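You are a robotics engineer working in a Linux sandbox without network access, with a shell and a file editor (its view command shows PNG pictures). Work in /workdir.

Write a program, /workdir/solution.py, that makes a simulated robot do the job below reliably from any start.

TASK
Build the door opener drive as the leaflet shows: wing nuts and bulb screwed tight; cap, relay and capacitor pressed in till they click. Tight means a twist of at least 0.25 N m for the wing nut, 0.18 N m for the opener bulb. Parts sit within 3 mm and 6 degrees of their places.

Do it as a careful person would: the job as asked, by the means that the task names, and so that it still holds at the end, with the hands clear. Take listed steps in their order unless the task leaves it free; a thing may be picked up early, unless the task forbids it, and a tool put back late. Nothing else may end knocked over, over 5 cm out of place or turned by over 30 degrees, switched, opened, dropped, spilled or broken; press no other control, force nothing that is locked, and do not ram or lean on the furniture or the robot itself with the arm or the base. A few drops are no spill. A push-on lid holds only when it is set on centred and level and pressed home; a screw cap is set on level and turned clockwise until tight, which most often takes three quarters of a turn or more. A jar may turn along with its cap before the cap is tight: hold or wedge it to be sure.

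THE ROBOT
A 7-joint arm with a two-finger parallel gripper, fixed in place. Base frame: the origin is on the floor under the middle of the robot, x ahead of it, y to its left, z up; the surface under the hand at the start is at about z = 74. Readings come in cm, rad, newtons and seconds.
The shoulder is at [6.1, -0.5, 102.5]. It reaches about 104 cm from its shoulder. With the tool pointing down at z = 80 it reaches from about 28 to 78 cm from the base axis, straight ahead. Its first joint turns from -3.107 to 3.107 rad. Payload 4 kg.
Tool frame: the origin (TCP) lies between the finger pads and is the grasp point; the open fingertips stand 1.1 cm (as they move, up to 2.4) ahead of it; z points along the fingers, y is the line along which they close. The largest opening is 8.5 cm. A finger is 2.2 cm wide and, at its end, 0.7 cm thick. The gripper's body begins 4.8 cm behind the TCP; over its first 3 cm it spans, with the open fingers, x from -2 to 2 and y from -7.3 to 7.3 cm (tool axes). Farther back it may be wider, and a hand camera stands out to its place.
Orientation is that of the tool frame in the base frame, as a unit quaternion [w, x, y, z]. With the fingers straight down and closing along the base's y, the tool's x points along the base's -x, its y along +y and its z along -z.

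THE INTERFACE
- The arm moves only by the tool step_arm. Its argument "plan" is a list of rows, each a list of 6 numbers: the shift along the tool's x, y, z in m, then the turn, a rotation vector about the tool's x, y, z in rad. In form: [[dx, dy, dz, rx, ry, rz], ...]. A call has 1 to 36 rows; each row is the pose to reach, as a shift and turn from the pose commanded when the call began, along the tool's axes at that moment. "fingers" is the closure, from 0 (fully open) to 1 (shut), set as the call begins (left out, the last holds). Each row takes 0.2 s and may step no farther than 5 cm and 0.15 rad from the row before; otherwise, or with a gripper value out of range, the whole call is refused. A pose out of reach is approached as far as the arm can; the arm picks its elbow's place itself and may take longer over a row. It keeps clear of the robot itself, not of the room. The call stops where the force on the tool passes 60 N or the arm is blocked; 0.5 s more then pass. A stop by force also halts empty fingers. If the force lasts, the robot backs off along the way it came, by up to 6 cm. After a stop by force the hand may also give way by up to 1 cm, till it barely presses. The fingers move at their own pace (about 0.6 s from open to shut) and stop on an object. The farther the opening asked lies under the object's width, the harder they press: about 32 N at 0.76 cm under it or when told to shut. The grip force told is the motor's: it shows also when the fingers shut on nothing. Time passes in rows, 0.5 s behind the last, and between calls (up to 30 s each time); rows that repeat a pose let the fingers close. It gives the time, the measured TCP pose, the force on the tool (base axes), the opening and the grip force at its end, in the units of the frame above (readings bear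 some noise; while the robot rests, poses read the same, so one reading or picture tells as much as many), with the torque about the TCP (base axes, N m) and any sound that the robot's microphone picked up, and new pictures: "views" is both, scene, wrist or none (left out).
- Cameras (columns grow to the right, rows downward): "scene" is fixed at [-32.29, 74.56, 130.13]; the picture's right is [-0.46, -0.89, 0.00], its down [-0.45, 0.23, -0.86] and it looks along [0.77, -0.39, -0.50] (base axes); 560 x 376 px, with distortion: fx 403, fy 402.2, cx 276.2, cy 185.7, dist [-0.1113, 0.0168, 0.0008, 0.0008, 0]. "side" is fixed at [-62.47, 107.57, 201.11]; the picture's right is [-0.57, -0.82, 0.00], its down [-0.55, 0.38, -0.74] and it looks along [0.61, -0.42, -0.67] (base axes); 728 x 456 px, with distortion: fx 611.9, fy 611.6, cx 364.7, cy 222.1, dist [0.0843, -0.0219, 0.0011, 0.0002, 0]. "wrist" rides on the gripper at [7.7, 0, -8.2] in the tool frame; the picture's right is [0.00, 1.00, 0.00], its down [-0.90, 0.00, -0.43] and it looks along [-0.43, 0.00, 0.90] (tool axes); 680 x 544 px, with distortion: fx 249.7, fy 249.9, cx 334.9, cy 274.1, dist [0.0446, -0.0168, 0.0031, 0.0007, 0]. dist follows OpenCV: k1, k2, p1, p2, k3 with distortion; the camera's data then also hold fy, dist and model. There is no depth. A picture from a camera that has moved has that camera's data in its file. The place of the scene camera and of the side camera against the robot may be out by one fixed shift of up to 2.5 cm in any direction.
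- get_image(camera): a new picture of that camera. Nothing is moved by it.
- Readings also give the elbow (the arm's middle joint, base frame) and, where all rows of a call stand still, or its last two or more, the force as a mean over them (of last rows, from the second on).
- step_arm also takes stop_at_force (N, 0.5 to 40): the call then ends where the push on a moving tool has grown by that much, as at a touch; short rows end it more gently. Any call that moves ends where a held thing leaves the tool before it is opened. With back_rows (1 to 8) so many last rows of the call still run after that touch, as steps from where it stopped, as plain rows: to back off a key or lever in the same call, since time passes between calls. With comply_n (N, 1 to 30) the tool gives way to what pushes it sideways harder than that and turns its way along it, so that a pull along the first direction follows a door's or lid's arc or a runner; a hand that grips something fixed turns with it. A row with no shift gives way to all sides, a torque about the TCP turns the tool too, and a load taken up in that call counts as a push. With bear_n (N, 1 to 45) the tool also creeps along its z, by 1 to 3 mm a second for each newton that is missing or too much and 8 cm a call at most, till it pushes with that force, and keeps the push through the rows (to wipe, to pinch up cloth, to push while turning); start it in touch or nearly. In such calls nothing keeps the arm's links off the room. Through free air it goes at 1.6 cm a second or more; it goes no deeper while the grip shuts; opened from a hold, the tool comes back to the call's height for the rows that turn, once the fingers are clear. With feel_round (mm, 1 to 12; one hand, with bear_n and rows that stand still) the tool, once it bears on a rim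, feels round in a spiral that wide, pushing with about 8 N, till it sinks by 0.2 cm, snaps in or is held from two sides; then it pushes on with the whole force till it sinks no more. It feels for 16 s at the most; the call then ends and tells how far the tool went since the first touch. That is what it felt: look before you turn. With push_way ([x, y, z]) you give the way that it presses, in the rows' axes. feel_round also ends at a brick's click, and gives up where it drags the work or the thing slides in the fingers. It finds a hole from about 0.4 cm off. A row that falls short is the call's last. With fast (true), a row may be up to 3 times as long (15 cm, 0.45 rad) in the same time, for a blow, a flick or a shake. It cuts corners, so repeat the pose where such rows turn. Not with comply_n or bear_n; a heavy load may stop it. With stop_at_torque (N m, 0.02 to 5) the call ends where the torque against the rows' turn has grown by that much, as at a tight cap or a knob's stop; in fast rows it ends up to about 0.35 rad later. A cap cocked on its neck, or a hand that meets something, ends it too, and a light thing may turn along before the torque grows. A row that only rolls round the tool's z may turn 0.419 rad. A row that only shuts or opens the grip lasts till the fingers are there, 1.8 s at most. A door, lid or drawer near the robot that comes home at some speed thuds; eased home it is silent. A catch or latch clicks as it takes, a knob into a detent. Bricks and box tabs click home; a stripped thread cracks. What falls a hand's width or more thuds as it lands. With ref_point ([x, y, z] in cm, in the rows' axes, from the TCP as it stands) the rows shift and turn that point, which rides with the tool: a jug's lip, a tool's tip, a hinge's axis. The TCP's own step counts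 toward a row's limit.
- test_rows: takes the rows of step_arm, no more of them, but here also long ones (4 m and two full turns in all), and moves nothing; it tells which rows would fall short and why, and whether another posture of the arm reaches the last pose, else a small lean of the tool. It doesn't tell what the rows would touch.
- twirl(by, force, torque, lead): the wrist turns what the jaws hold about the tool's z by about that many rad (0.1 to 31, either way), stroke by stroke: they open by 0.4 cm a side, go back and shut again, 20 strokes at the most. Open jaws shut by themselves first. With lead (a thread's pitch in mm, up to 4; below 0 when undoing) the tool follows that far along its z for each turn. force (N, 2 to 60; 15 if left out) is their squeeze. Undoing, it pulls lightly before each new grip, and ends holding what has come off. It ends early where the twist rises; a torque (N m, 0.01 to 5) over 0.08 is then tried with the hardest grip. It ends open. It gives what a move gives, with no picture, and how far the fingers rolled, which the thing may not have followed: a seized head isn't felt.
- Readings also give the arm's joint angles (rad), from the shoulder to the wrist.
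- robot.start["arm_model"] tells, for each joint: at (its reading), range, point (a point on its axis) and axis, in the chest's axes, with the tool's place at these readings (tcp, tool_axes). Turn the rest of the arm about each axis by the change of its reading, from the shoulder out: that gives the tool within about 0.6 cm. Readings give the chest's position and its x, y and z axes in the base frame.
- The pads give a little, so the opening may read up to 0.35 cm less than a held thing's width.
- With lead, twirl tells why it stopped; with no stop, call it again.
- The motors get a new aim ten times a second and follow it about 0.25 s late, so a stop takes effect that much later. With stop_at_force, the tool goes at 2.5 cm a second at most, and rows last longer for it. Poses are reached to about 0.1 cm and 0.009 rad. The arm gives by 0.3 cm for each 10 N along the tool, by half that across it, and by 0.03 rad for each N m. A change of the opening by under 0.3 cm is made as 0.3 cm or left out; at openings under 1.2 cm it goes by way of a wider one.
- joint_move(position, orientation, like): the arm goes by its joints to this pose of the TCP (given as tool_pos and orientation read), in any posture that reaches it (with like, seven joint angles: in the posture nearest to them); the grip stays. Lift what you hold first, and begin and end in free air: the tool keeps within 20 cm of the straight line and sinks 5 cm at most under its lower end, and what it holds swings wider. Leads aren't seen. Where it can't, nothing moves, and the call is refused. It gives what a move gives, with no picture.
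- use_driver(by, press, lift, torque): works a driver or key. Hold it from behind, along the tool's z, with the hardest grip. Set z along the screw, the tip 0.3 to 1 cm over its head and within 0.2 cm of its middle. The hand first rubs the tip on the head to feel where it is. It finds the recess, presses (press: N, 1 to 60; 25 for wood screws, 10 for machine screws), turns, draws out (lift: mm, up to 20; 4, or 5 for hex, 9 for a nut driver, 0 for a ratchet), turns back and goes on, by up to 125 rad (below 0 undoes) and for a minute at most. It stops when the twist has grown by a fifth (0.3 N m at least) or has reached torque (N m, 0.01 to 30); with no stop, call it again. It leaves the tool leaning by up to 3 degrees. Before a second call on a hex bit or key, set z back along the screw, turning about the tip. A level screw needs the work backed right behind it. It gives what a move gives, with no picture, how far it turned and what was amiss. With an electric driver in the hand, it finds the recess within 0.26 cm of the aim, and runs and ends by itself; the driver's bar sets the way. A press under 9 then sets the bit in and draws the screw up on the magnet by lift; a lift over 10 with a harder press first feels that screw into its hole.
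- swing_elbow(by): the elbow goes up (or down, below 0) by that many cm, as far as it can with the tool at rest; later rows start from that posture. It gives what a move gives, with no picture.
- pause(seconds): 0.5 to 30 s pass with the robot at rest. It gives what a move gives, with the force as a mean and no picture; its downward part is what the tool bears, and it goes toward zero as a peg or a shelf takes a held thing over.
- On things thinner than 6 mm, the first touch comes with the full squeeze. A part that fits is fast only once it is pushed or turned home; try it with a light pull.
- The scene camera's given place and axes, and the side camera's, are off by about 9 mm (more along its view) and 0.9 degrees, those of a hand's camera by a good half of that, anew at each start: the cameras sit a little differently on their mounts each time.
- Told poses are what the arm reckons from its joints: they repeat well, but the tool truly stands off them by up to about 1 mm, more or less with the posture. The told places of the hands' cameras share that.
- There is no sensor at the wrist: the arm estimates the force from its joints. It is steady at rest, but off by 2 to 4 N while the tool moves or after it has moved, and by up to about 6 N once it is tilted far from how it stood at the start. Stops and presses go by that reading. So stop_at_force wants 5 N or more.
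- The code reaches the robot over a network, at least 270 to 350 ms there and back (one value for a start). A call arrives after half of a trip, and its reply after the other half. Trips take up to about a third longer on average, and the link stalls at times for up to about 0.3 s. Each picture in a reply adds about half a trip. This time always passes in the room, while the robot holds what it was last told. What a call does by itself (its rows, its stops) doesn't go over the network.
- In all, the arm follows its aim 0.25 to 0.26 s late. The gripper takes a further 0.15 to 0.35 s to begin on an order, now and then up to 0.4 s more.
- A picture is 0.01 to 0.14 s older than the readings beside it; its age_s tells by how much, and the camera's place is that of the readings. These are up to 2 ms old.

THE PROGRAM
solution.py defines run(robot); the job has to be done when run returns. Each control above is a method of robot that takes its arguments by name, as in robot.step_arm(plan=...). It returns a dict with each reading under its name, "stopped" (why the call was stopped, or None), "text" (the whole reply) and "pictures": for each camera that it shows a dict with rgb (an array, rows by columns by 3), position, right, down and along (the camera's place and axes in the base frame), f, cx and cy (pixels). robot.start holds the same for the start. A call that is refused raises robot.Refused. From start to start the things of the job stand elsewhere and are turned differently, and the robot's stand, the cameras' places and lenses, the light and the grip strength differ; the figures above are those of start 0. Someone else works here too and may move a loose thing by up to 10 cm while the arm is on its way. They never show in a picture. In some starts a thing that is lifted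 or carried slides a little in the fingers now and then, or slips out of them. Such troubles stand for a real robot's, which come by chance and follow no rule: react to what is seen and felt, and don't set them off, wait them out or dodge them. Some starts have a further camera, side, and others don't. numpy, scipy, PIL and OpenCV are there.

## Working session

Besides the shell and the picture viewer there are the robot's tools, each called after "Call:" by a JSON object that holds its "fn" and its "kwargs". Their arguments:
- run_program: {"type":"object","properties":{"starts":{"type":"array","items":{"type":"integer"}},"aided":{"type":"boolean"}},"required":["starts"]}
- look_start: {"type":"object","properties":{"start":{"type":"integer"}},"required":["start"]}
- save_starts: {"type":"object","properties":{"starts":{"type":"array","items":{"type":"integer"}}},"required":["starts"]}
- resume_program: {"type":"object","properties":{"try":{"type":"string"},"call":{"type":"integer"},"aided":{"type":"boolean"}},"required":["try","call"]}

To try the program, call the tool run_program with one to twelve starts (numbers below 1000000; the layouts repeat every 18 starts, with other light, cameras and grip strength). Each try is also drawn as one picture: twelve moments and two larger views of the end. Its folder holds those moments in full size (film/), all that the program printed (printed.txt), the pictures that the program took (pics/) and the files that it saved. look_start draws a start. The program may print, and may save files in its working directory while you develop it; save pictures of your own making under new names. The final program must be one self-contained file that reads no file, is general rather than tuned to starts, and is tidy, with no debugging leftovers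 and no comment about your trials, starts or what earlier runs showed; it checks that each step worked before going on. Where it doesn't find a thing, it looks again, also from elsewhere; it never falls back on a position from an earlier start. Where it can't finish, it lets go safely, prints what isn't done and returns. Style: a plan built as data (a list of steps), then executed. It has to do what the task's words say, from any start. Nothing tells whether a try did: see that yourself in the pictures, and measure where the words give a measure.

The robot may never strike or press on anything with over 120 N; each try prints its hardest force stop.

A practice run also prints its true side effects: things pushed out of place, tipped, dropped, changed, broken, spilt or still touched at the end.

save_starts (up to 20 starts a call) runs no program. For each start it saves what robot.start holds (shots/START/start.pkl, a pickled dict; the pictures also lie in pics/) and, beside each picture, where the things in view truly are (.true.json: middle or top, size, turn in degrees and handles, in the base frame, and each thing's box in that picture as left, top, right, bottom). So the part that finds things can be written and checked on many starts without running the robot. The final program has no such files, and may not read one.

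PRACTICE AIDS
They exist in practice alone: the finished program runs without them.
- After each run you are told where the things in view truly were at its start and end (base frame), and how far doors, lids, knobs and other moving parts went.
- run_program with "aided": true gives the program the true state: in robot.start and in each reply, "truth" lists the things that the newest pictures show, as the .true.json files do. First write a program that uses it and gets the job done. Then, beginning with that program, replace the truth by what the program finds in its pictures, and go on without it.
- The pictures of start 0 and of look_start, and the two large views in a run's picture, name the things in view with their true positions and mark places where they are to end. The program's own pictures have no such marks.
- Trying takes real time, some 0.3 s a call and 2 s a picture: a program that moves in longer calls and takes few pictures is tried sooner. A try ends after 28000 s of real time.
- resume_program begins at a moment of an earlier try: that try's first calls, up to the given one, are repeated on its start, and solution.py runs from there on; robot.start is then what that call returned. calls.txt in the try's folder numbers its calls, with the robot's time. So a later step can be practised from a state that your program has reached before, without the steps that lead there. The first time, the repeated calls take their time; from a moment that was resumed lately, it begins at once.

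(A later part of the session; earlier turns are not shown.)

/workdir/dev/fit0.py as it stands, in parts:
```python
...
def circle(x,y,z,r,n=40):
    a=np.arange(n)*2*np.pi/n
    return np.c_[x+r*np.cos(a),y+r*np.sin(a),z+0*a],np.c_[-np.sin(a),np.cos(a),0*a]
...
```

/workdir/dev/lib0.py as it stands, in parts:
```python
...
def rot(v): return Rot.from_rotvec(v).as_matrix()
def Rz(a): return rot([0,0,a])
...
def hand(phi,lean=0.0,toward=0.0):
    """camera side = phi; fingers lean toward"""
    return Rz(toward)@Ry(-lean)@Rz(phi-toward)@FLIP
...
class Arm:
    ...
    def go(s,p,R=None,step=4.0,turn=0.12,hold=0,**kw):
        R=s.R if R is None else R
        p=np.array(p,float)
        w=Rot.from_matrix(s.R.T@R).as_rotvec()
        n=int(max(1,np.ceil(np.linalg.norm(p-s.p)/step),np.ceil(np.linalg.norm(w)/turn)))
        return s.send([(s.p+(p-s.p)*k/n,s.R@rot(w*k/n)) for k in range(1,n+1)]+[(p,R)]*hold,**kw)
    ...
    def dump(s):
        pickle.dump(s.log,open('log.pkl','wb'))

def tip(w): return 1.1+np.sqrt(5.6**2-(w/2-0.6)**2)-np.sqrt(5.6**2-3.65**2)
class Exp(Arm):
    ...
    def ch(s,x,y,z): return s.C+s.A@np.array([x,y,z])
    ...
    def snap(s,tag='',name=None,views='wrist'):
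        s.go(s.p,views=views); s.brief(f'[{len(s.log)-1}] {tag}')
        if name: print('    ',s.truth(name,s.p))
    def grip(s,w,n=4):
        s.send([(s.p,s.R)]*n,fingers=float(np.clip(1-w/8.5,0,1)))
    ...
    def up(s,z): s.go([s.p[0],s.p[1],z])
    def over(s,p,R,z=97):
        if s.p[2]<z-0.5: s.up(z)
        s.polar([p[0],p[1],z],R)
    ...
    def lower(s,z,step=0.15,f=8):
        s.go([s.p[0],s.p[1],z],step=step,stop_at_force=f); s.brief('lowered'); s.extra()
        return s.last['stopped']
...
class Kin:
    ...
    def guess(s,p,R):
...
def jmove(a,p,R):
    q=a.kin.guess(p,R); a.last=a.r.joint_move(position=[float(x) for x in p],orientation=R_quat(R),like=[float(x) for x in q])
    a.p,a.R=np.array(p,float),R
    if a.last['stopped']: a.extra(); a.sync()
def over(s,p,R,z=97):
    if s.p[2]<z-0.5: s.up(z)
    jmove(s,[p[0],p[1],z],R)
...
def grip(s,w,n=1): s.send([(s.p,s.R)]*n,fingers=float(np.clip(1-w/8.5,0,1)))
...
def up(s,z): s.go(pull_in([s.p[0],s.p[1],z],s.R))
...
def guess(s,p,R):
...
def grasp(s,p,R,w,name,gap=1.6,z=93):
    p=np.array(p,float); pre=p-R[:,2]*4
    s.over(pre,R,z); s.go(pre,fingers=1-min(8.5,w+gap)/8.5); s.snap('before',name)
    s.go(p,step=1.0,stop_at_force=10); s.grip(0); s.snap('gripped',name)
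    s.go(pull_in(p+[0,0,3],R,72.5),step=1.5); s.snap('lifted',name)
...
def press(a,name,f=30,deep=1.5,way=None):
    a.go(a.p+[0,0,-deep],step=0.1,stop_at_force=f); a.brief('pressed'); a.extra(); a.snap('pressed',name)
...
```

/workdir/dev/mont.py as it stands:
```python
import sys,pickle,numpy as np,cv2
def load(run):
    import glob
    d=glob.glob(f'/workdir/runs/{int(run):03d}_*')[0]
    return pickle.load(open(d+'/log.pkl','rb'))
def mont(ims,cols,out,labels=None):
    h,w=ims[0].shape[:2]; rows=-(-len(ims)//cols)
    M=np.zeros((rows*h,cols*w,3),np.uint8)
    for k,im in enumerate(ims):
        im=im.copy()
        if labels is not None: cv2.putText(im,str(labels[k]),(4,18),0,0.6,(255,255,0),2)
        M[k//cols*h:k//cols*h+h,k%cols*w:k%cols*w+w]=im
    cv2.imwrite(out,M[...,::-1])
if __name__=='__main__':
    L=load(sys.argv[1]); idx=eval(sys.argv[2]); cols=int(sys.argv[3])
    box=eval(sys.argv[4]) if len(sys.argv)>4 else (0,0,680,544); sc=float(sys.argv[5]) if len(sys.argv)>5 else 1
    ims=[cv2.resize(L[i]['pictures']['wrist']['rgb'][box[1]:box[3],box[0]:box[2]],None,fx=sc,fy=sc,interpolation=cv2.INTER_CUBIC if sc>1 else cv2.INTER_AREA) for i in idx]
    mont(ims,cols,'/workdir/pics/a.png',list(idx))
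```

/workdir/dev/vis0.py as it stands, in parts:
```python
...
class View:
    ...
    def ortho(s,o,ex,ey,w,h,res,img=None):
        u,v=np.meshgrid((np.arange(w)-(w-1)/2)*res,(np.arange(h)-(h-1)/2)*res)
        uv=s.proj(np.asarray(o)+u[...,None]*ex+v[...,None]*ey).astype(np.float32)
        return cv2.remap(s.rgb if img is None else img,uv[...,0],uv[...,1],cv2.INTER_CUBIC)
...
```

View /workdir/pics/a.png

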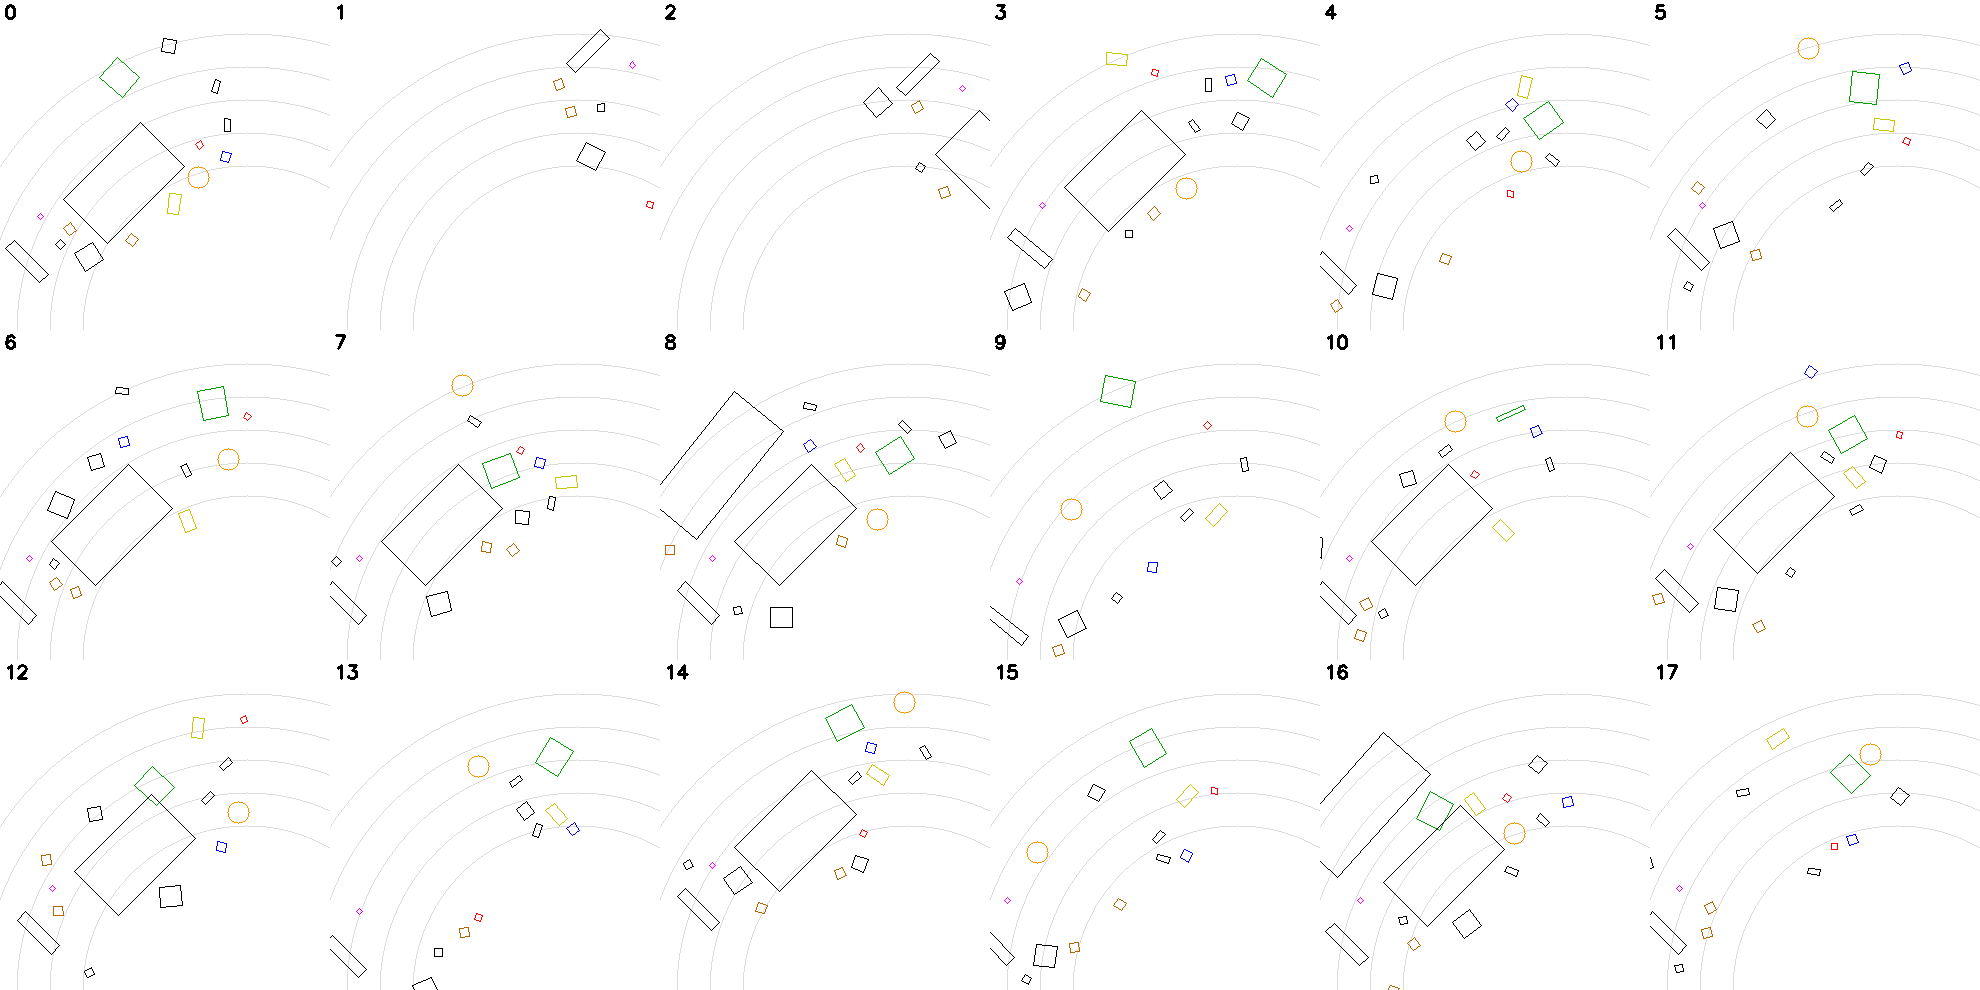

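```bash
cd /workdir; cat runs/004_start5/printed.txt | cut -c1-100 | head -60
```

```text
0 chassis t 5.5 p [43.82, 29.63, 104.02] err [ 0.06 -0.03  0.02] F [0.0, -0.9, -1.1] T [0.09, -0.04,
1 chassis t 9.1 p [43.77, 29.64, 99.99] err [ 0.01 -0.02 -0.01] F [0.0, -0.4, -0.8] T [0.07, 0.02, -
2 chassis t 12.6 p [43.79, 29.66, 100.01] err [0.03 0.   0.01] F [1.5, -1.7, -1.5] T [0.16, 0.22, 0.
3 chassis t 16.1 p [43.74, 29.68, 100.03] err [-0.02  0.02  0.03] F [0.0, -1.6, -1.0] T [0.21, 0.05,
4 chassis t 19.6 p [43.78, 29.66, 100.02] err [0.02 0.   0.02] F [1.4, -0.3, -1.3] T [0.04, 0.19, -0
5 chassis t 22.3 p [55.11, 26.88, 90.03] err [0.04 0.05 0.03] F [0.3, -1.8, -1.2] T [0.37, -0.02, 0.
6 chassis t 24.8 p [48.03, 33.93, 90.05] err [0.03 0.03 0.05] F [-0.5, -1.5, 0.3] T [0.1, -0.13, 0.0
7 chassis t 27.3 p [40.95, 40.96, 91.0] err [ 0.02 -0.01  0.  ] F [0.6, -1.0, -1.3] T [0.11, 0.01, 0
8 chassis t 31.6 p [38.82, 38.92, 91.01] err [0.01 0.07 0.01] F [-0.1, -0.7, -1.2] T [0.09, 0.04, 0.
9 chassis t 34.1 p [48.02, 33.88, 90.02] err [ 0.02 -0.02  0.02] F [-0.2, -0.8, -0.6] T [0.1, 0.11, 
10 chassis t 36.5 p [55.07, 26.85, 90.02] err [-0.    0.02  0.02] F [0.2, -0.8, -0.1] T [0.08, 0.06,
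11 chassis t 40.9 p [55.13, 26.87, 90.04] err [0.06 0.04 0.04] F [-0.2, -0.9, -1.4] T [0.08, -0.07, 
12 chassis t 43.4 p [48.0, 33.9, 89.99] err [ 0.    0.   -0.01] F [1.2, -0.7, -0.1] T [0.01, 0.26, -
13 chassis t 46.1 p [40.94, 40.98, 90.99] err [ 0.01  0.01 -0.01] F [0.5, -1.7, -0.2] T [0.24, 0.08,
14 chassis t 49.2 p [48.06, 33.94, 90.03] err [0.06 0.04 0.03] F [0.2, -0.6, -0.8] T [0.11, -0.04, 0
15 chassis t 51.3 p [50.85, 36.74, 88.01] err [0.02 0.01 0.01] F [0.3, -0.3, -0.5] T [-0.01, 0.04, -
16 chassis t 60.0 p [50.86, 36.77, 87.99] err [ 0.03  0.04 -0.01] F [0.3, -0.7, -0.8] T [0.13, -0.06
17 shaft cap t 66.7 p [57.25, -2.77, 80.0] err [0.05 0.03 0.  ] F [0.5, -1.6, -1.9] T [0.17, 0.13, 0
18 shaft cap t 76.0 p [57.23, -2.8, 80.0] err [0.03 0.   0.  ] F [0.2, -0.2, 0.0] T [-0.1, -0.01, -0
19 motor relay t 85.1 p [79.33, -2.48, 79.96] err [ 0.03  0.02 -0.04] F [-0.4, -1.3, 0.2] T [0.1, 0.
20 motor relay t 94.5 p [79.32, -2.46, 80.01] err [0.02 0.04 0.01] F [0.3, -1.0, -0.1] T [0.15, 0.09
21 motor capacitor t 103.7 p [62.12, 4.14, 80.02] err [0.02 0.04 0.02] F [1.5, -0.5, 0.1] T [-0.02, 
22 motor capacitor t 112.9 p [62.12, 4.17, 79.99] err [ 0.02  0.07 -0.01] F [-0.8, -0.5, -1.3] T [0.
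23 control board t 123.6 p [73.32, 10.03, 79.95] err [ 0.02  0.03 -0.05] F [0.6, -0.9, 0.0] T [0.05,
24 control board t 132.6 p [73.32, 10.03, 80.04] err [0.02 0.03 0.04] F [-0.4, -0.8, -0.6] T [0.02, 
25 wing nut t 141.7 p [48.73, 9.28, 80.02] err [ 0.03 -0.02  0.02] F [-0.4, -1.2, 0.0] T [0.13, -0.0
26 wing nut t 150.7 p [48.71, 9.34, 79.97] err [ 0.01  0.04 -0.03] F [-0.3, -1.6, -0.1] T [0.22, -0.
27 opener bulb t 159.9 p [85.33, 26.9, 81.78] err [ 0.03  0.   -0.02] F [-0.4, -1.5, -0.8] T [0.14, 
28 opener bulb t 169.4 p [85.3, 26.89, 81.85] err [ 0.   -0.01  0.05] F [-0.9, -0.1, -1.5] T [-0.02,
29 wing nut t 178.4 p [37.72, 18.59, 80.02] err [ 0.02 -0.01  0.02] F [-0.1, -0.5, -0.7] T [0.09, 0.
30 wing nut t 187.4 p [37.74, 18.65, 80.01] err [0.04 0.05 0.01] F [-0.7, -0.6, 0.6] T [0.01, -0.05,
31 chain sprocket t 196.6 p [63.97, 39.85, 80.04] err [0.07 0.05 0.04] F [-0.8, -1.5, -0.8] T [0.25,
32 chain sprocket t 205.7 p [63.95, 39.84, 80.04] err [0.05 0.04 0.04] F [0.2, 0.1, -0.9] T [0.0, 0.
33 flanged bearing t 214.6 p [43.2, 60.55, 80.08] err [0.1  0.05 0.08] F [0.2, -2.3, -1.0] T [0.3, 0
34 drive shaft t 228.1 p [37.85, 59.04, 88.93] err [0.05 0.04 0.03] F [0.1, -1.9, -1.7] T [0.18, 0.1
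35 drive shaft t 236.4 p [37.86, 59.06, 88.96] err [0.06 0.06 0.06] F [-0.8, -1.1, -0.6] T [0.23, -0
36 nylon gear t 245.1 p [28.79, 51.85, 80.05] err [0.09 0.05 0.05] F [0.6, -0.4, 0.1] T [0.04, 0.06,
37 nylon gear t 255.6 p [28.78, 51.84, 80.07] err [0.08 0.04 0.07] F [0.4, -0.6, -1.2] T [0.03, 0.1,
38 flanged bearing t 264.6 p [22.75, 43.06, 80.01] err [0.05 0.06 0.01] F [0.5, -1.8, -0.1] T [0.19,
39 flanged bearing t 273.8 p [22.74, 43.1, 80.02] err [0.04 0.1  0.02] F [-0.9, -0.3, -1.3] T [-0.03
40 bearing bridge t 283.0 p [24.47, 63.33, 80.08] err [0.07 0.03 0.08] F [-0.2, -1.0, 0.3] T [0.07, 
41 bearing bridge t 292.2 p [24.44, 63.35, 80.07] err [0.04 0.05 0.07] F [1.1, -0.4, -1.1] T [0.05, 
42 shaft spacer t 301.2 p [13.32, 63.28, 80.07] err [0.12 0.08 0.07] F [-0.1, -2.0, -1.4] T [0.24, 0
43 shaft spacer t 311.8 p [13.3, 63.21, 80.06] err [0.1  0.01 0.06] F [-0.6, -1.4, -0.5] T [0.2, -0.
```

```bash
cd /workdir; python3 dev/mont.py 4 "[23,24,27,28,21,22]" 3 "(90,40,590,440)" 1.3
```

```text
(no output)
```

View /workdir/pics/a.png

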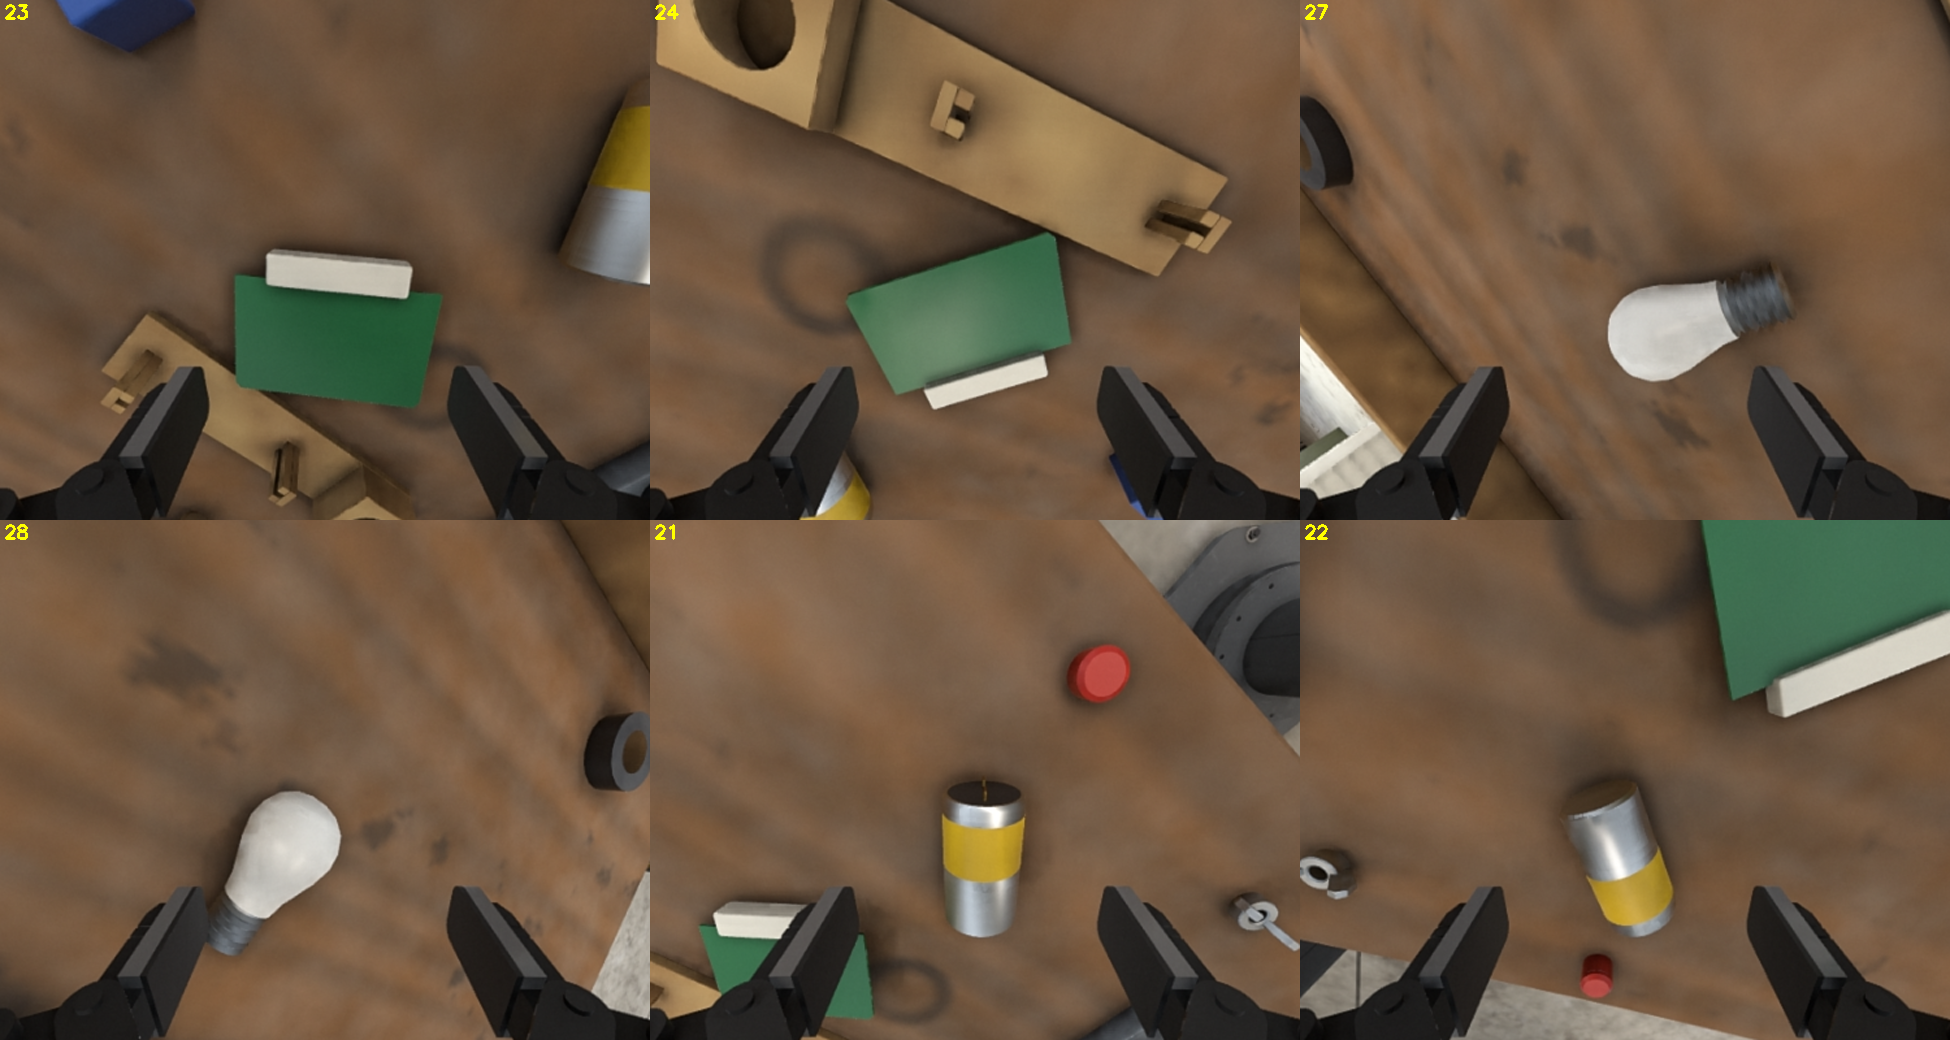

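```bash
cd /workdir; python3 - <<'E'
import pickle,numpy as np
s=pickle.load(open('shots/5/start.pkl','rb'))
print(s.keys()); print(s['arm_model']); print(s['text'])
E
cat > solution.py <<'E'
exec(open('/workdir/dev/lib0.py').read())
def run(robot):
    a=Exp(robot); D=np.radians; a.kin=Kin(pickle.load(open('/workdir/shots/5/start.pkl','rb')))
    U=lambda t:np.array([np.cos(D(t)),np.sin(D(t)),0]); ez=np.array([0,0,1.])
    # capacitor press
    a.grasp2=None
    p=a.ch(11.36,-5.33,5.0+tip(3.4)); p[:2]=[52.45,22.2]; R=hand(D(-45))
    a.over(p,R); a.go(p+[0,0,4],fingers=1-5/8.5); a.snap('before','capacitor'); a.go(p,step=1,stop_at_force=10); a.grip(0); a.snap('gripped','capacitor')
    a.press('capacitor',35,deep=1.5); a.grip(5); a.up(93); a.snap('done','capacitor')
    # board staging
    u=U(-96); c=np.array([73.3,10.0,74.0]); R=hand(D(-96+180))
    p=c+u*3.75+ez*(0.25+tip(5.8))
    a.grasp(p,R,5.8,'board',gap=2)
    T=Rz(D(-110+96)); c2=np.array([60.,8,74]); q=c2+T@(p-c)
    a.over(q,T@R,88); a.go(q+[0,0,1.5]); a.lower(q[2]-0.2); a.snap('down','board'); a.grip(7.5); a.up(85); a.snap('staged','board',views='both')
    a.dump()
E
```

```text
dict_keys(['stopped', 'text', 'clock', 'tool_pos', 'orientation', 'contact_force', 'torque', 'width', 'finger_force', 'joint angles', 'elbow', 'chest position', 'chest axes', 'pictures', 'arm_model'])
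{'at': [-0.78592, 0.47752, -1.46643, 1.5694, 0.47508, 1.52646, 2.45393], 'range': [[-3.05433, 3.05433], [-2.19911, 2.19911], [-3.05433, 3.05433], [0.03491, 2.53073], [-3.05433, 3.05433], [-2.04204, 2.04204], [-3.05433, 3.05433]], 'point': [[6.0, 0.0, -12.84], [5.62, -0.38, 0.0], [12.0, -7.67, 18.68], [18.48, -14.07, 37.66], [34.17, -0.35, 36.98], [42.31, 6.41, 36.49], [42.27, 6.4, 19.74]], 'axis': [[0.0, 0.0, 1.0], [0.7075, 0.7067, 0.0], [-0.3248, 0.3251, -0.8882], [-0.5505, 0.6986, 0.457], [-0.7696, -0.6369, 0.0467], [-0.6375, 0.7704, 0.0002], [0.0019, 0.0013, 1.0]], 'slides': [False, False, False, False, False, False, False], 'tcp': [42.24, 6.39, 5.54], 'tool_axes': [[-1.0, -0.0036, 0.0019], [-0.0036, 1.0, -0.0013], [-0.0019, -0.0013, -1.0]]}
clock: 0.0
tool_pos: [42.24, 6.38, 108.01]
orientation: [-0.001, -0.002, 1.0, -0.001]
contact_force: [0.0, 0.0, 0.0]
torque: [0.0, 0.0, 0.0]
width: 8.51
finger_force: 0.0
joint angles: [-0.785, 0.478, -1.466, 1.569, 0.475, 1.527, 2.454]
elbow: [18.5, -14.1, 140.11]
chest position: [-0.01, 0.0, 102.49]
chest axes: [[1.0, 0.0, 0.0], [0.0, 1.0, 0.0], [0.0, 0.0, 1.0]]
```

Call:
{"fn": "resume_program", "kwargs": {"try": "010_start5", "call": 384, "aided": true}}

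```text
start 5: the program ran to its end; ended at 849 s after 27 calls; force stops 0; side effects: none; picture: runs/011_start5/film.png
truly, at the start (base frame, cm): flanged bearing middle [22.7, 43.0, 75.0], turned 102.0 degrees; flanged bearing middle [43.1, 60.5, 75.0], turned -41.0 degrees; drive shaft middle [37.8, 59.0, 80.4], turned -45.0 degrees; nylon gear middle [28.7, 51.8, 75.6], turned 19.0 degrees; shaft spacer middle [13.2, 63.2, 74.6], turned 59.0 degrees; bearing bridge middle [24.4, 63.3, 75.3], turned 45.0 degrees; chain sprocket middle [63.9, 39.8, 74.8], turned 45.0 degrees; control board middle [73.3, 10.0, 74.8], turned -6.0 degrees; wing nut middle [48.7, 9.3, 75.0], turned 137.0 degrees; wing nut middle [37.7, 18.6, 75.0], turned 130.0 degrees; shaft cap middle [57.2, -2.8, 74.8], turned 69.0 degrees; motor capacitor middle [62.1, 4.1, 75.7], turned -97.0 degrees; motor relay middle [79.3, -2.5, 75.5], turned -159.0 degrees; opener bulb middle [85.3, 26.9, 75.9], turned 171.0 degrees
truly, at the end (base frame, cm): flanged bearing middle [45.8, 33.6, 82.4], turned -26.0 degrees; drive shaft middle [45.8, 33.6, 80.3], turned -25.0 degrees; nylon gear middle [45.8, 33.6, 78.5], turned 37.0 degrees; shaft spacer middle [45.8, 33.6, 80.7], turned 43.0 degrees; bearing bridge middle [45.8, 33.6, 82.2], turned 135.0 degrees; chain sprocket middle [45.8, 33.7, 84.3], turned 35.0 degrees; control board middle [60.3, 8.1, 74.8], turned -19.0 degrees; wing nut middle [49.9, 29.6, 83.6], turned 141.0 degrees; wing nut middle [41.7, 37.8, 83.6], turned 147.0 degrees; shaft cap middle [45.8, 33.6, 86.0], turned 145.0 degrees; motor capacitor middle [52.5, 22.2, 77.5], turned -64.0 degrees; motor relay middle [35.4, 38.4, 76.5], turned -45.0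 degrees; opener bulb middle [85.3, 26.9, 75.9], turned 171.0 degrees; opener chassis middle [48.1, 33.9, 78.6], turned -45.0 degrees
.36] F [-7.7, -6.1, 23.7] T [0.03, 0.14, 0.04] w 3.39 39.6 q [0.456, 0.74, 0.023, 1.58, -0.023, 0.82, -1.213] 
     >> ['heard: snap']
[2] pressed t 811.3 p [52.41, 22.12, 81.2] err [-0.04 -0.08  1.36] F [-7.7, -6.0, 23.7] T [0.03, 0.14, 0.06] w 3.39 39.3 q [0.456, 0.74, 0.023, 1.58, -0.023, 0.822, -1.213] 
     {'name': 'motor capacitor', 'centre': [52.5, 22.2, 77.5], 'size': [3.4, 3.4, 6.2], 'yaw': -64.0, 'tilt': 1, 'foot_top_z': [74.4, 80.6]}
[3] done t 815.9 p [52.41, 22.21, 92.96] err [-0.04  0.01 -0.04] F [-0.2, -1.5, -0.5] T [0.01, -0.08, -0.02] w 4.96 0.0 q [0.464, 0.579, 0.035, 1.445, -0.023, 1.114, -1.213] 
     {'name': 'motor capacitor', 'centre': [52.5, 22.2, 77.5], 'size': [3.4, 3.4, 6.2], 'yaw': -64.0, 'tilt': 0, 'foot_top_z': [74.4, 80.6]}
[4] before t 827.0 p [72.89, 6.26, 80.21] err [-0.02 -0.01  0.  ] F [-0.7, -1.3, -1.2] T [0.06, -0.19, -0.05] w 7.87 0.1 q [0.082, 1.103, -0.024, 0.803, 0.021, 1.237, 1.367] 
     {'name': 'control board', 'centre': [73.3, 10.0, 74.8], 'size': [9.0, 1.9, 7.0], 'yaw': -6.0, 'tilt': 95, 'foot_top_z': [73.2, 76.5]}
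[5] gripped t 832.4 p [72.89, 6.27, 76.23] err [-0.02 -0.    0.02] F [0.4, -1.3, -0.6] T [0.12, 0.12, -0.11] w 6.08 39.9 q [0.08, 1.148, -0.026, 0.836, 0.024, 1.159, 1.365] 
     {'name': 'control board', 'centre': [73.4, 10.0, 74.9], 'size': [9.0, 1.9, 7.0], 'yaw': -4.0, 'tilt': 96, 'foot_top_z': [73.2, 76.5]}
[6] lifted t 834.7 p [72.91, 6.26, 79.17] err [ 0.   -0.01 -0.04] F [1.1, -1.8, -1.1] T [0.08, 0.12, -0.06] w 6.08 40.2 q [0.08, 1.114, -0.03, 0.813, 0.026, 1.215, 1.365] 
     {'name': 'control board', 'centre': [73.4, 10.0, 77.8], 'size': [9.0, 1.9, 7.0], 'yaw': -4.0, 'tilt': 96, 'foot_top_z': [76.1, 79.4]}
lowered t 843.7 p [58.77, 4.52, 76.25] err [0.05 0.04 0.24] F [0.2, -1.4, 1.3] T [0.15, -0.16, -0.22] w 6.08 40.1 q [0.07, 0.846, -0.017, 1.552, 0.014, 0.737, 1.127] 
     >> []
[7] down t 844.6 p [58.76, 4.52, 76.25] err [0.04 0.04 0.24] F [0.1, -1.4, 1.4] T [0.14, -0.16, -0.21] w 6.08 39.6 q [0.07, 0.846, -0.017, 1.552, 0.014, 0.737, 1.127] 
     {'name': 'control board', 'centre': [60.2, 8.1, 74.8], 'size': [9.0, 1.9, 7.0], 'yaw': -18.0, 'tilt': 97, 'foot_top_z': [73.2, 76.5]}
[8] staged t 848.7 p [58.74, 4.46, 84.94] err [ 0.02 -0.02 -0.06] F [-0.3, -1.5, -1.1] T [0.19, -0.06, -0.17] w 7.53 0.0 q [0.08, 0.714, 0.0, 1.484, -0.002, 0.948, 1.141] 
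     {'name': 'control board', 'centre': [60.3, 8.1, 74.8], 'size': [9.0, 1.9, 7.0], 'yaw': -19.0, 'tilt': 95, 'foot_top_z': [73.2, 76.5]}
```

```bash
cd /workdir; cat > solution.py <<'E'
exec(open('/workdir/dev/lib0.py').read())
def run(robot):
    a=Exp(robot); D=np.radians; a.kin=Kin(pickle.load(open('/workdir/shots/5/start.pkl','rb')))
    U=lambda t:np.array([np.cos(D(t)),np.sin(D(t)),0]); ez=np.array([0,0,1.])
    u=U(-109); c=np.array([60.3,8.1,74.0]); R=hand(D(71),D(72),D(71))
    t=c+u*2.95+ez*1.3; p=t-R[:,2]*(tip(6.1)+0.15)
    print(a.kin.guess(p,R))
    a.up(90); pre=p-R[:,2]*3+ez*1.0
    jmove(a,pre+ez*8,R); a.go(pre,fingers=1-7.7/8.5,stop_at_force=10); a.snap('before','board',views='both')
    a.go(p,step=0.5,stop_at_force=10); a.snap('at','board',views='both'); a.grip(0); a.snap('gripped','board'); a.go(p+ez*3,step=1); a.snap('lifted','board'); a.up(92)
    ax=np.cross(u,ez); T=Rz(D(-135+109))@rot(ax*D(95)); print((T@R).round(2))
    cb=c+ez*0.8
    q=a.ch(-0.05,6.97,4.0+3.5+1.0)+T@(p-cb)
    print(a.kin.guess(q,T@R))
    a.over(q,T@R,97); a.snap('high','board',views='both'); a.go(q+ez*1.5); a.go(q,step=0.5); a.snap('above','board',views='both')
    a.dump()
E
```

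```text
(no output)
```

Call:
{"fn": "resume_program", "kwargs": {"try": "011_start5", "call": 411, "aided": true}}

```text
start 5: the program ran to its end; ended at 886 s after 17 calls; force stops 0; side effects: none; picture: runs/012_start5/film.png
truly, at the start (base frame, cm): flanged bearing middle [22.7, 43.0, 75.0], turned 102.0 degrees; flanged bearing middle [43.1, 60.5, 75.0], turned -41.0 degrees; drive shaft middle [37.8, 59.0, 80.4], turned -45.0 degrees; nylon gear middle [28.7, 51.8, 75.6], turned 19.0 degrees; shaft spacer middle [13.2, 63.2, 74.6], turned 59.0 degrees; bearing bridge middle [24.4, 63.3, 75.3], turned 45.0 degrees; chain sprocket middle [63.9, 39.8, 74.8], turned 45.0 degrees; control board middle [73.3, 10.0, 74.8], turned -6.0 degrees; wing nut middle [48.7, 9.3, 75.0], turned 137.0 degrees; wing nut middle [37.7, 18.6, 75.0], turned 130.0 degrees; shaft cap middle [57.2, -2.8, 74.8], turned 69.0 degrees; motor capacitor middle [62.1, 4.1, 75.7], turned -97.0 degrees; motor relay middle [79.3, -2.5, 75.5], turned -159.0 degrees; opener bulb middle [85.3, 26.9, 75.9], turned 171.0 degrees
truly, at the end (base frame, cm): flanged bearing middle [45.8, 33.6, 82.4], turned -26.0 degrees; nylon gear middle [45.8, 33.6, 78.5], turned 37.0 degrees; shaft spacer middle [45.8, 33.6, 80.7], turned 43.0 degrees; bearing bridge middle [45.8, 33.6, 82.2], turned 135.0 degrees; chain sprocket middle [45.8, 33.7, 84.3], turned 35.0 degrees; control board middle [60.5, 8.3, 74.8], turned -20.0 degrees; wing nut middle [49.9, 29.6, 83.6], turned 141.0 degrees; wing nut middle [41.7, 37.8, 83.6], turned 147.0 degrees; shaft cap middle [45.8, 33.6, 86.0], turned 145.0 degrees; motor capacitor middle [52.5, 22.2, 77.5], turned -64.0 degrees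; motor relay middle [35.4, 38.4, 76.5], turned -45.0 degrees; opener bulb middle [85.3, 26.9, 75.9], turned 171.0 degrees; opener chassis middle [48.1, 33.9, 78.6], turned -45.0 degrees; leaflet middle [66.0, 65.1, 87.3], turned -59.0 degrees
[-0.51407965  1.25780406  0.          1.57702259 -1.30179813  1.32587828
  2.8305001 ]
[0] before t 860.5 p [57.78, 0.75, 77.92] err [ 0.   -0.03  0.06] F [-1.6, 0.7, 0.1] T [-0.31, -0.05, -0.12] w 7.84 0.0 q [-0.583, 1.216, -0.016, 1.58, -1.227, 1.34, 2.796] 
     {'name': 'control board', 'centre': [60.3, 8.1, 74.8], 'size': [9.0, 1.9, 7.0], 'yaw': -19.0, 'tilt': 95, 'foot_top_z': [73.2, 76.5]}
STOP stopped in row 7: the force on the tool changed by as much as was asked; the commanded pose now lies on the row's line, as far along as the tool got []
[1] at t 864.2 p [58.63, 2.99, 76.38] err [ 0.02 -0.09  0.04] F [-1.1, 0.9, 5.0] T [-0.72, 0.06, 0.09] w 7.84 0.0 q [-0.55, 1.244, -0.04, 1.583, -1.264, 1.292, 2.81] 
     {'name': 'control board', 'centre': [60.3, 8.1, 74.8], 'size': [9.0, 1.9, 7.0], 'yaw': -19.0, 'tilt': 95, 'foot_top_z': [73.2, 76.5]}
[2] gripped t 867.2 p [58.63, 2.99, 76.33] err [ 0.02 -0.09 -0.01] F [-1.2, 1.0, 3.5] T [-0.46, 0.06, -0.13] w 0.0 30.2 q [-0.55, 1.241, -0.04, 1.587, -1.265, 1.286, 2.815] 
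     {'name': 'control board', 'centre': [60.5, 8.3, 74.8], 'size': [9.0, 1.9, 7.0], 'yaw': -20.0, 'tilt': 95, 'foot_top_z': [73.2, 76.5]}
[3] lifted t 869.7 p [58.63, 3.38, 78.84] err [-0.08 -0.1  -0.09] F [-0.7, 0.4, -0.2] T [-0.22, -0.09, -0.13] w 0.0 30.0 q [-0.55, 1.19, -0.051, 1.616, -1.26, 1.292, 2.791] 
     {'name': 'control board', 'centre': [60.5, 8.3, 74.8], 'size': [9.0, 1.9, 7.0], 'yaw': -20.0, 'tilt': 95, 'foot_top_z': [73.2, 76.5]}
[[ 0.65  0.71 -0.28]
 [ 0.65 -0.71 -0.28]
 [-0.39 -0.   -0.92]]
None
[4] high t 881.5 p [48.47, 35.18, 97.02] err [0.03 0.   0.02] F [0.3, -1.2, -0.4] T [0.23, -0.06, 0.03] w 0.0 30.3 q [0.716, 1.016, 0.037, 0.527, 0.007, 2.0, 0.098] 
     {'name': 'control board', 'centre': [60.5, 8.3, 74.8], 'size': [9.0, 1.9, 7.0], 'yaw': -20.0, 'tilt': 95, 'foot_top_z': [73.2, 76.5]}
STOP None ['out of reach, approached as far as the arm can: row 2 (row 2: joint 6 at its end (1 is at the shoulder); short by 3.3 cm and 0.0 rad)']
STOP None ['out of reach, approached as far as the arm can: row 5 (row 5: joint 6 at its end (1 is at the shoulder); short by 0.6 cm and 0.0 rad)']
[5] above t 885.7 p [51.16, 37.52, 92.25] err [0.01 0.   0.03] F [0.0, -2.1, -0.3] T [0.08, -0.04, -0.1] w 0.0 29.7 q [0.714, 1.194, 0.042, 0.283, 0.002, 2.054, 0.094] 
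     {'name': 'control board', 'centre': [60.5, 8.3, 74.8], 'size': [9.0, 1.9, 7.0], 'yaw': -20.0, 'tilt': 95, 'foot_top_z': [73.2, 76.5]}
```

```bash
cd /workdir; python3 - <<'E'
import sys; sys.path.insert(0,'dev')
from mont import *
L=load(12); ims=[]
for i in (0,1,5):
    ims.append(L[i]['pictures']['wrist']['rgb'])
for i in (0,1,5):
    s=L[i]['pictures']['scene']['rgb']; ims.append(cv2.resize(s[60:332,130:470],(680,544),interpolation=cv2.INTER_CUBIC))
mont(ims,3,'pics/a.png')
E
```

```text
(no output)
```

View /workdir/pics/a.png

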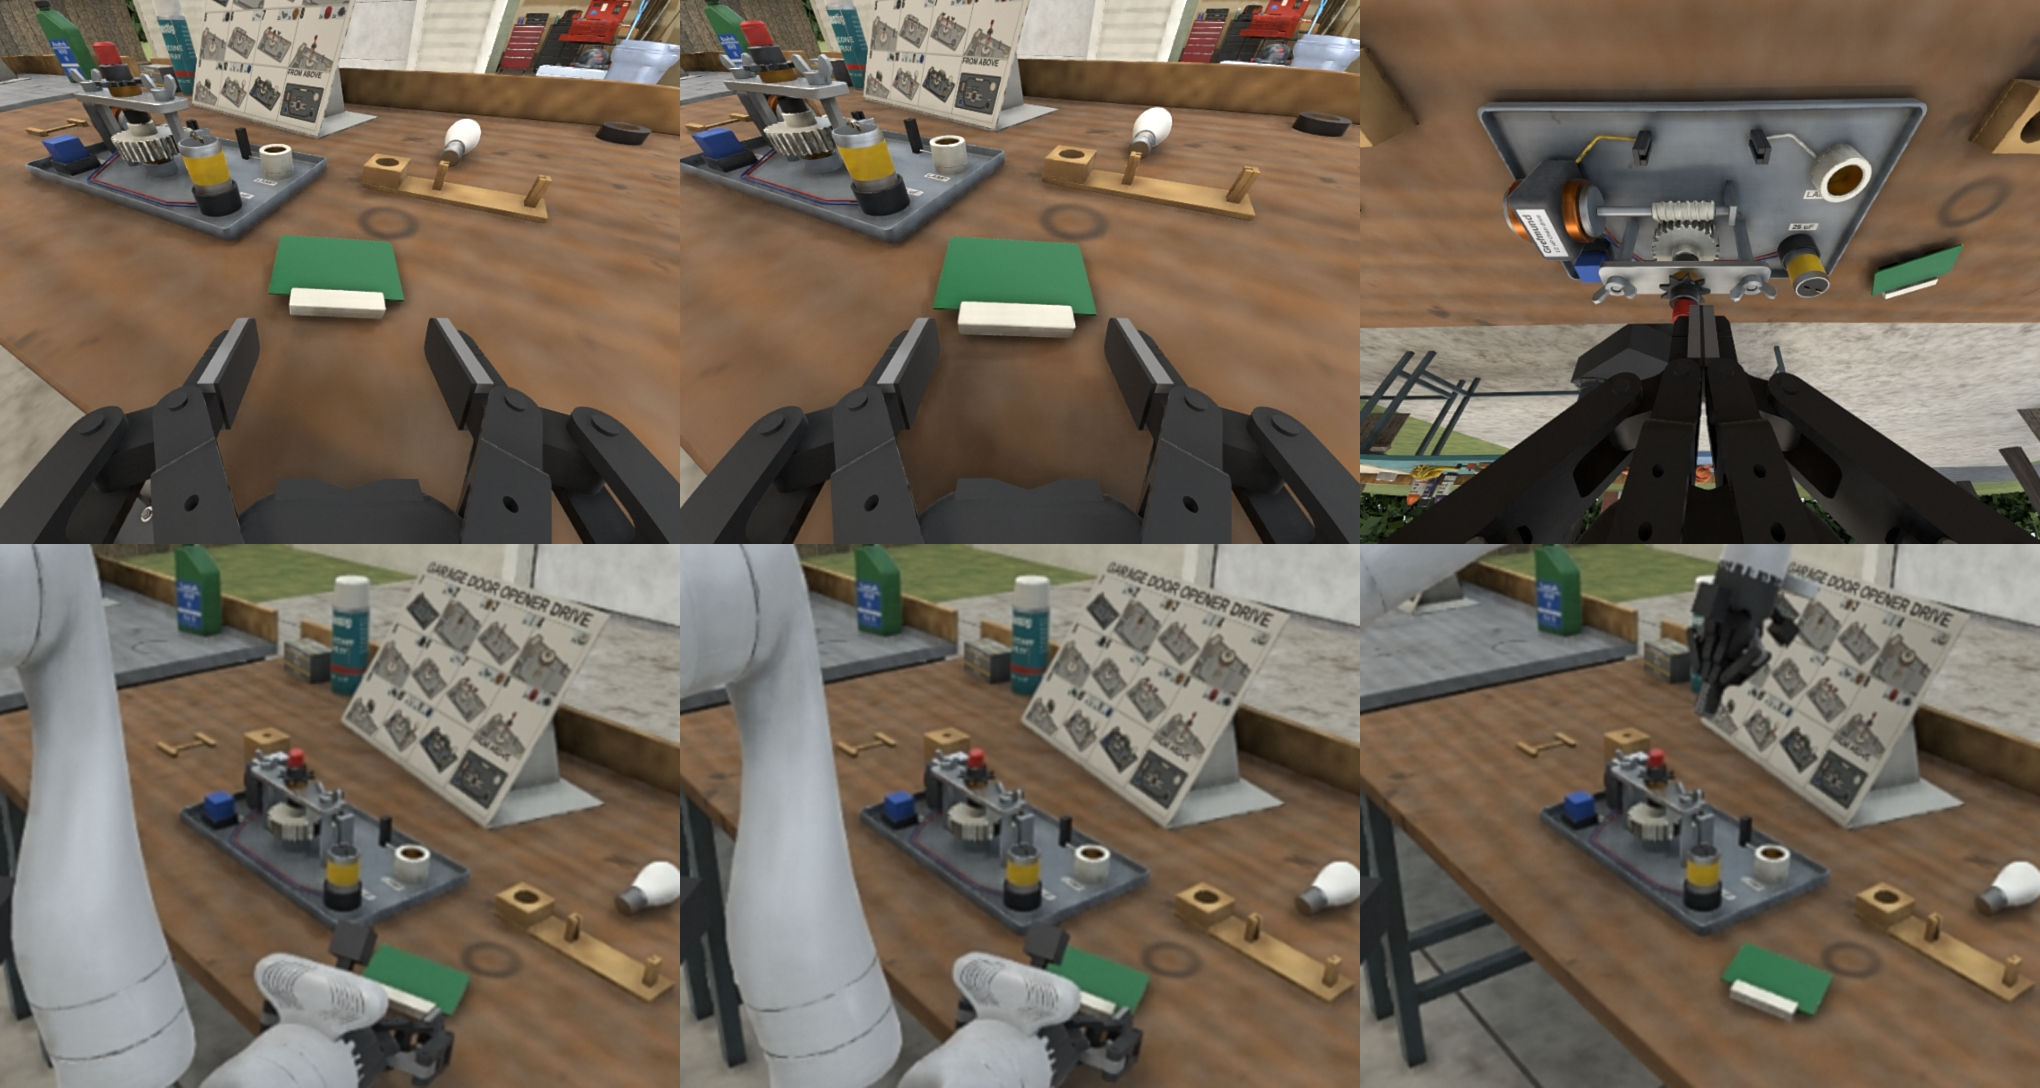

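```bash
cd /workdir/dev; cat > t7.py <<'E'
from vis0 import *
ims=[];lab=[]
for s in range(18):
    st=pickle.load(open(f'/workdir/shots/{s}/start.pkl','rb'))
    P=st['pictures']; v=View(P['side'] if 'side' in P else P['scene'],np.zeros(6))
    a=np.radians(-135 if s in(1,2) else -45); ex=np.array([np.cos(a),np.sin(a),0]); ey=np.array([-ex[1],ex[0],0])
    im=v.ortho(ey*45+[0,0,74],ex,-ey,480,320,0.5).copy()
    for y in (0,30,40,100): cv2.line(im,(0,int(160-(y-45)*2)),(20,int(160-(y-45)*2)),(255,255,0))
    for x in range(-100,101,20): cv2.circle(im,(240+2*x,int(160-(30-45)*2)),2,(0,255,0),-1)
    cv2.circle(im,(240,250),4,(255,0,0),-1)
    ims.append(im); lab.append(f'{s} {"side" in P}')
mont(ims[:16],4,'/workdir/pics/a.png',lab)
E
python3 t7.py
```

```text
(no output)
```

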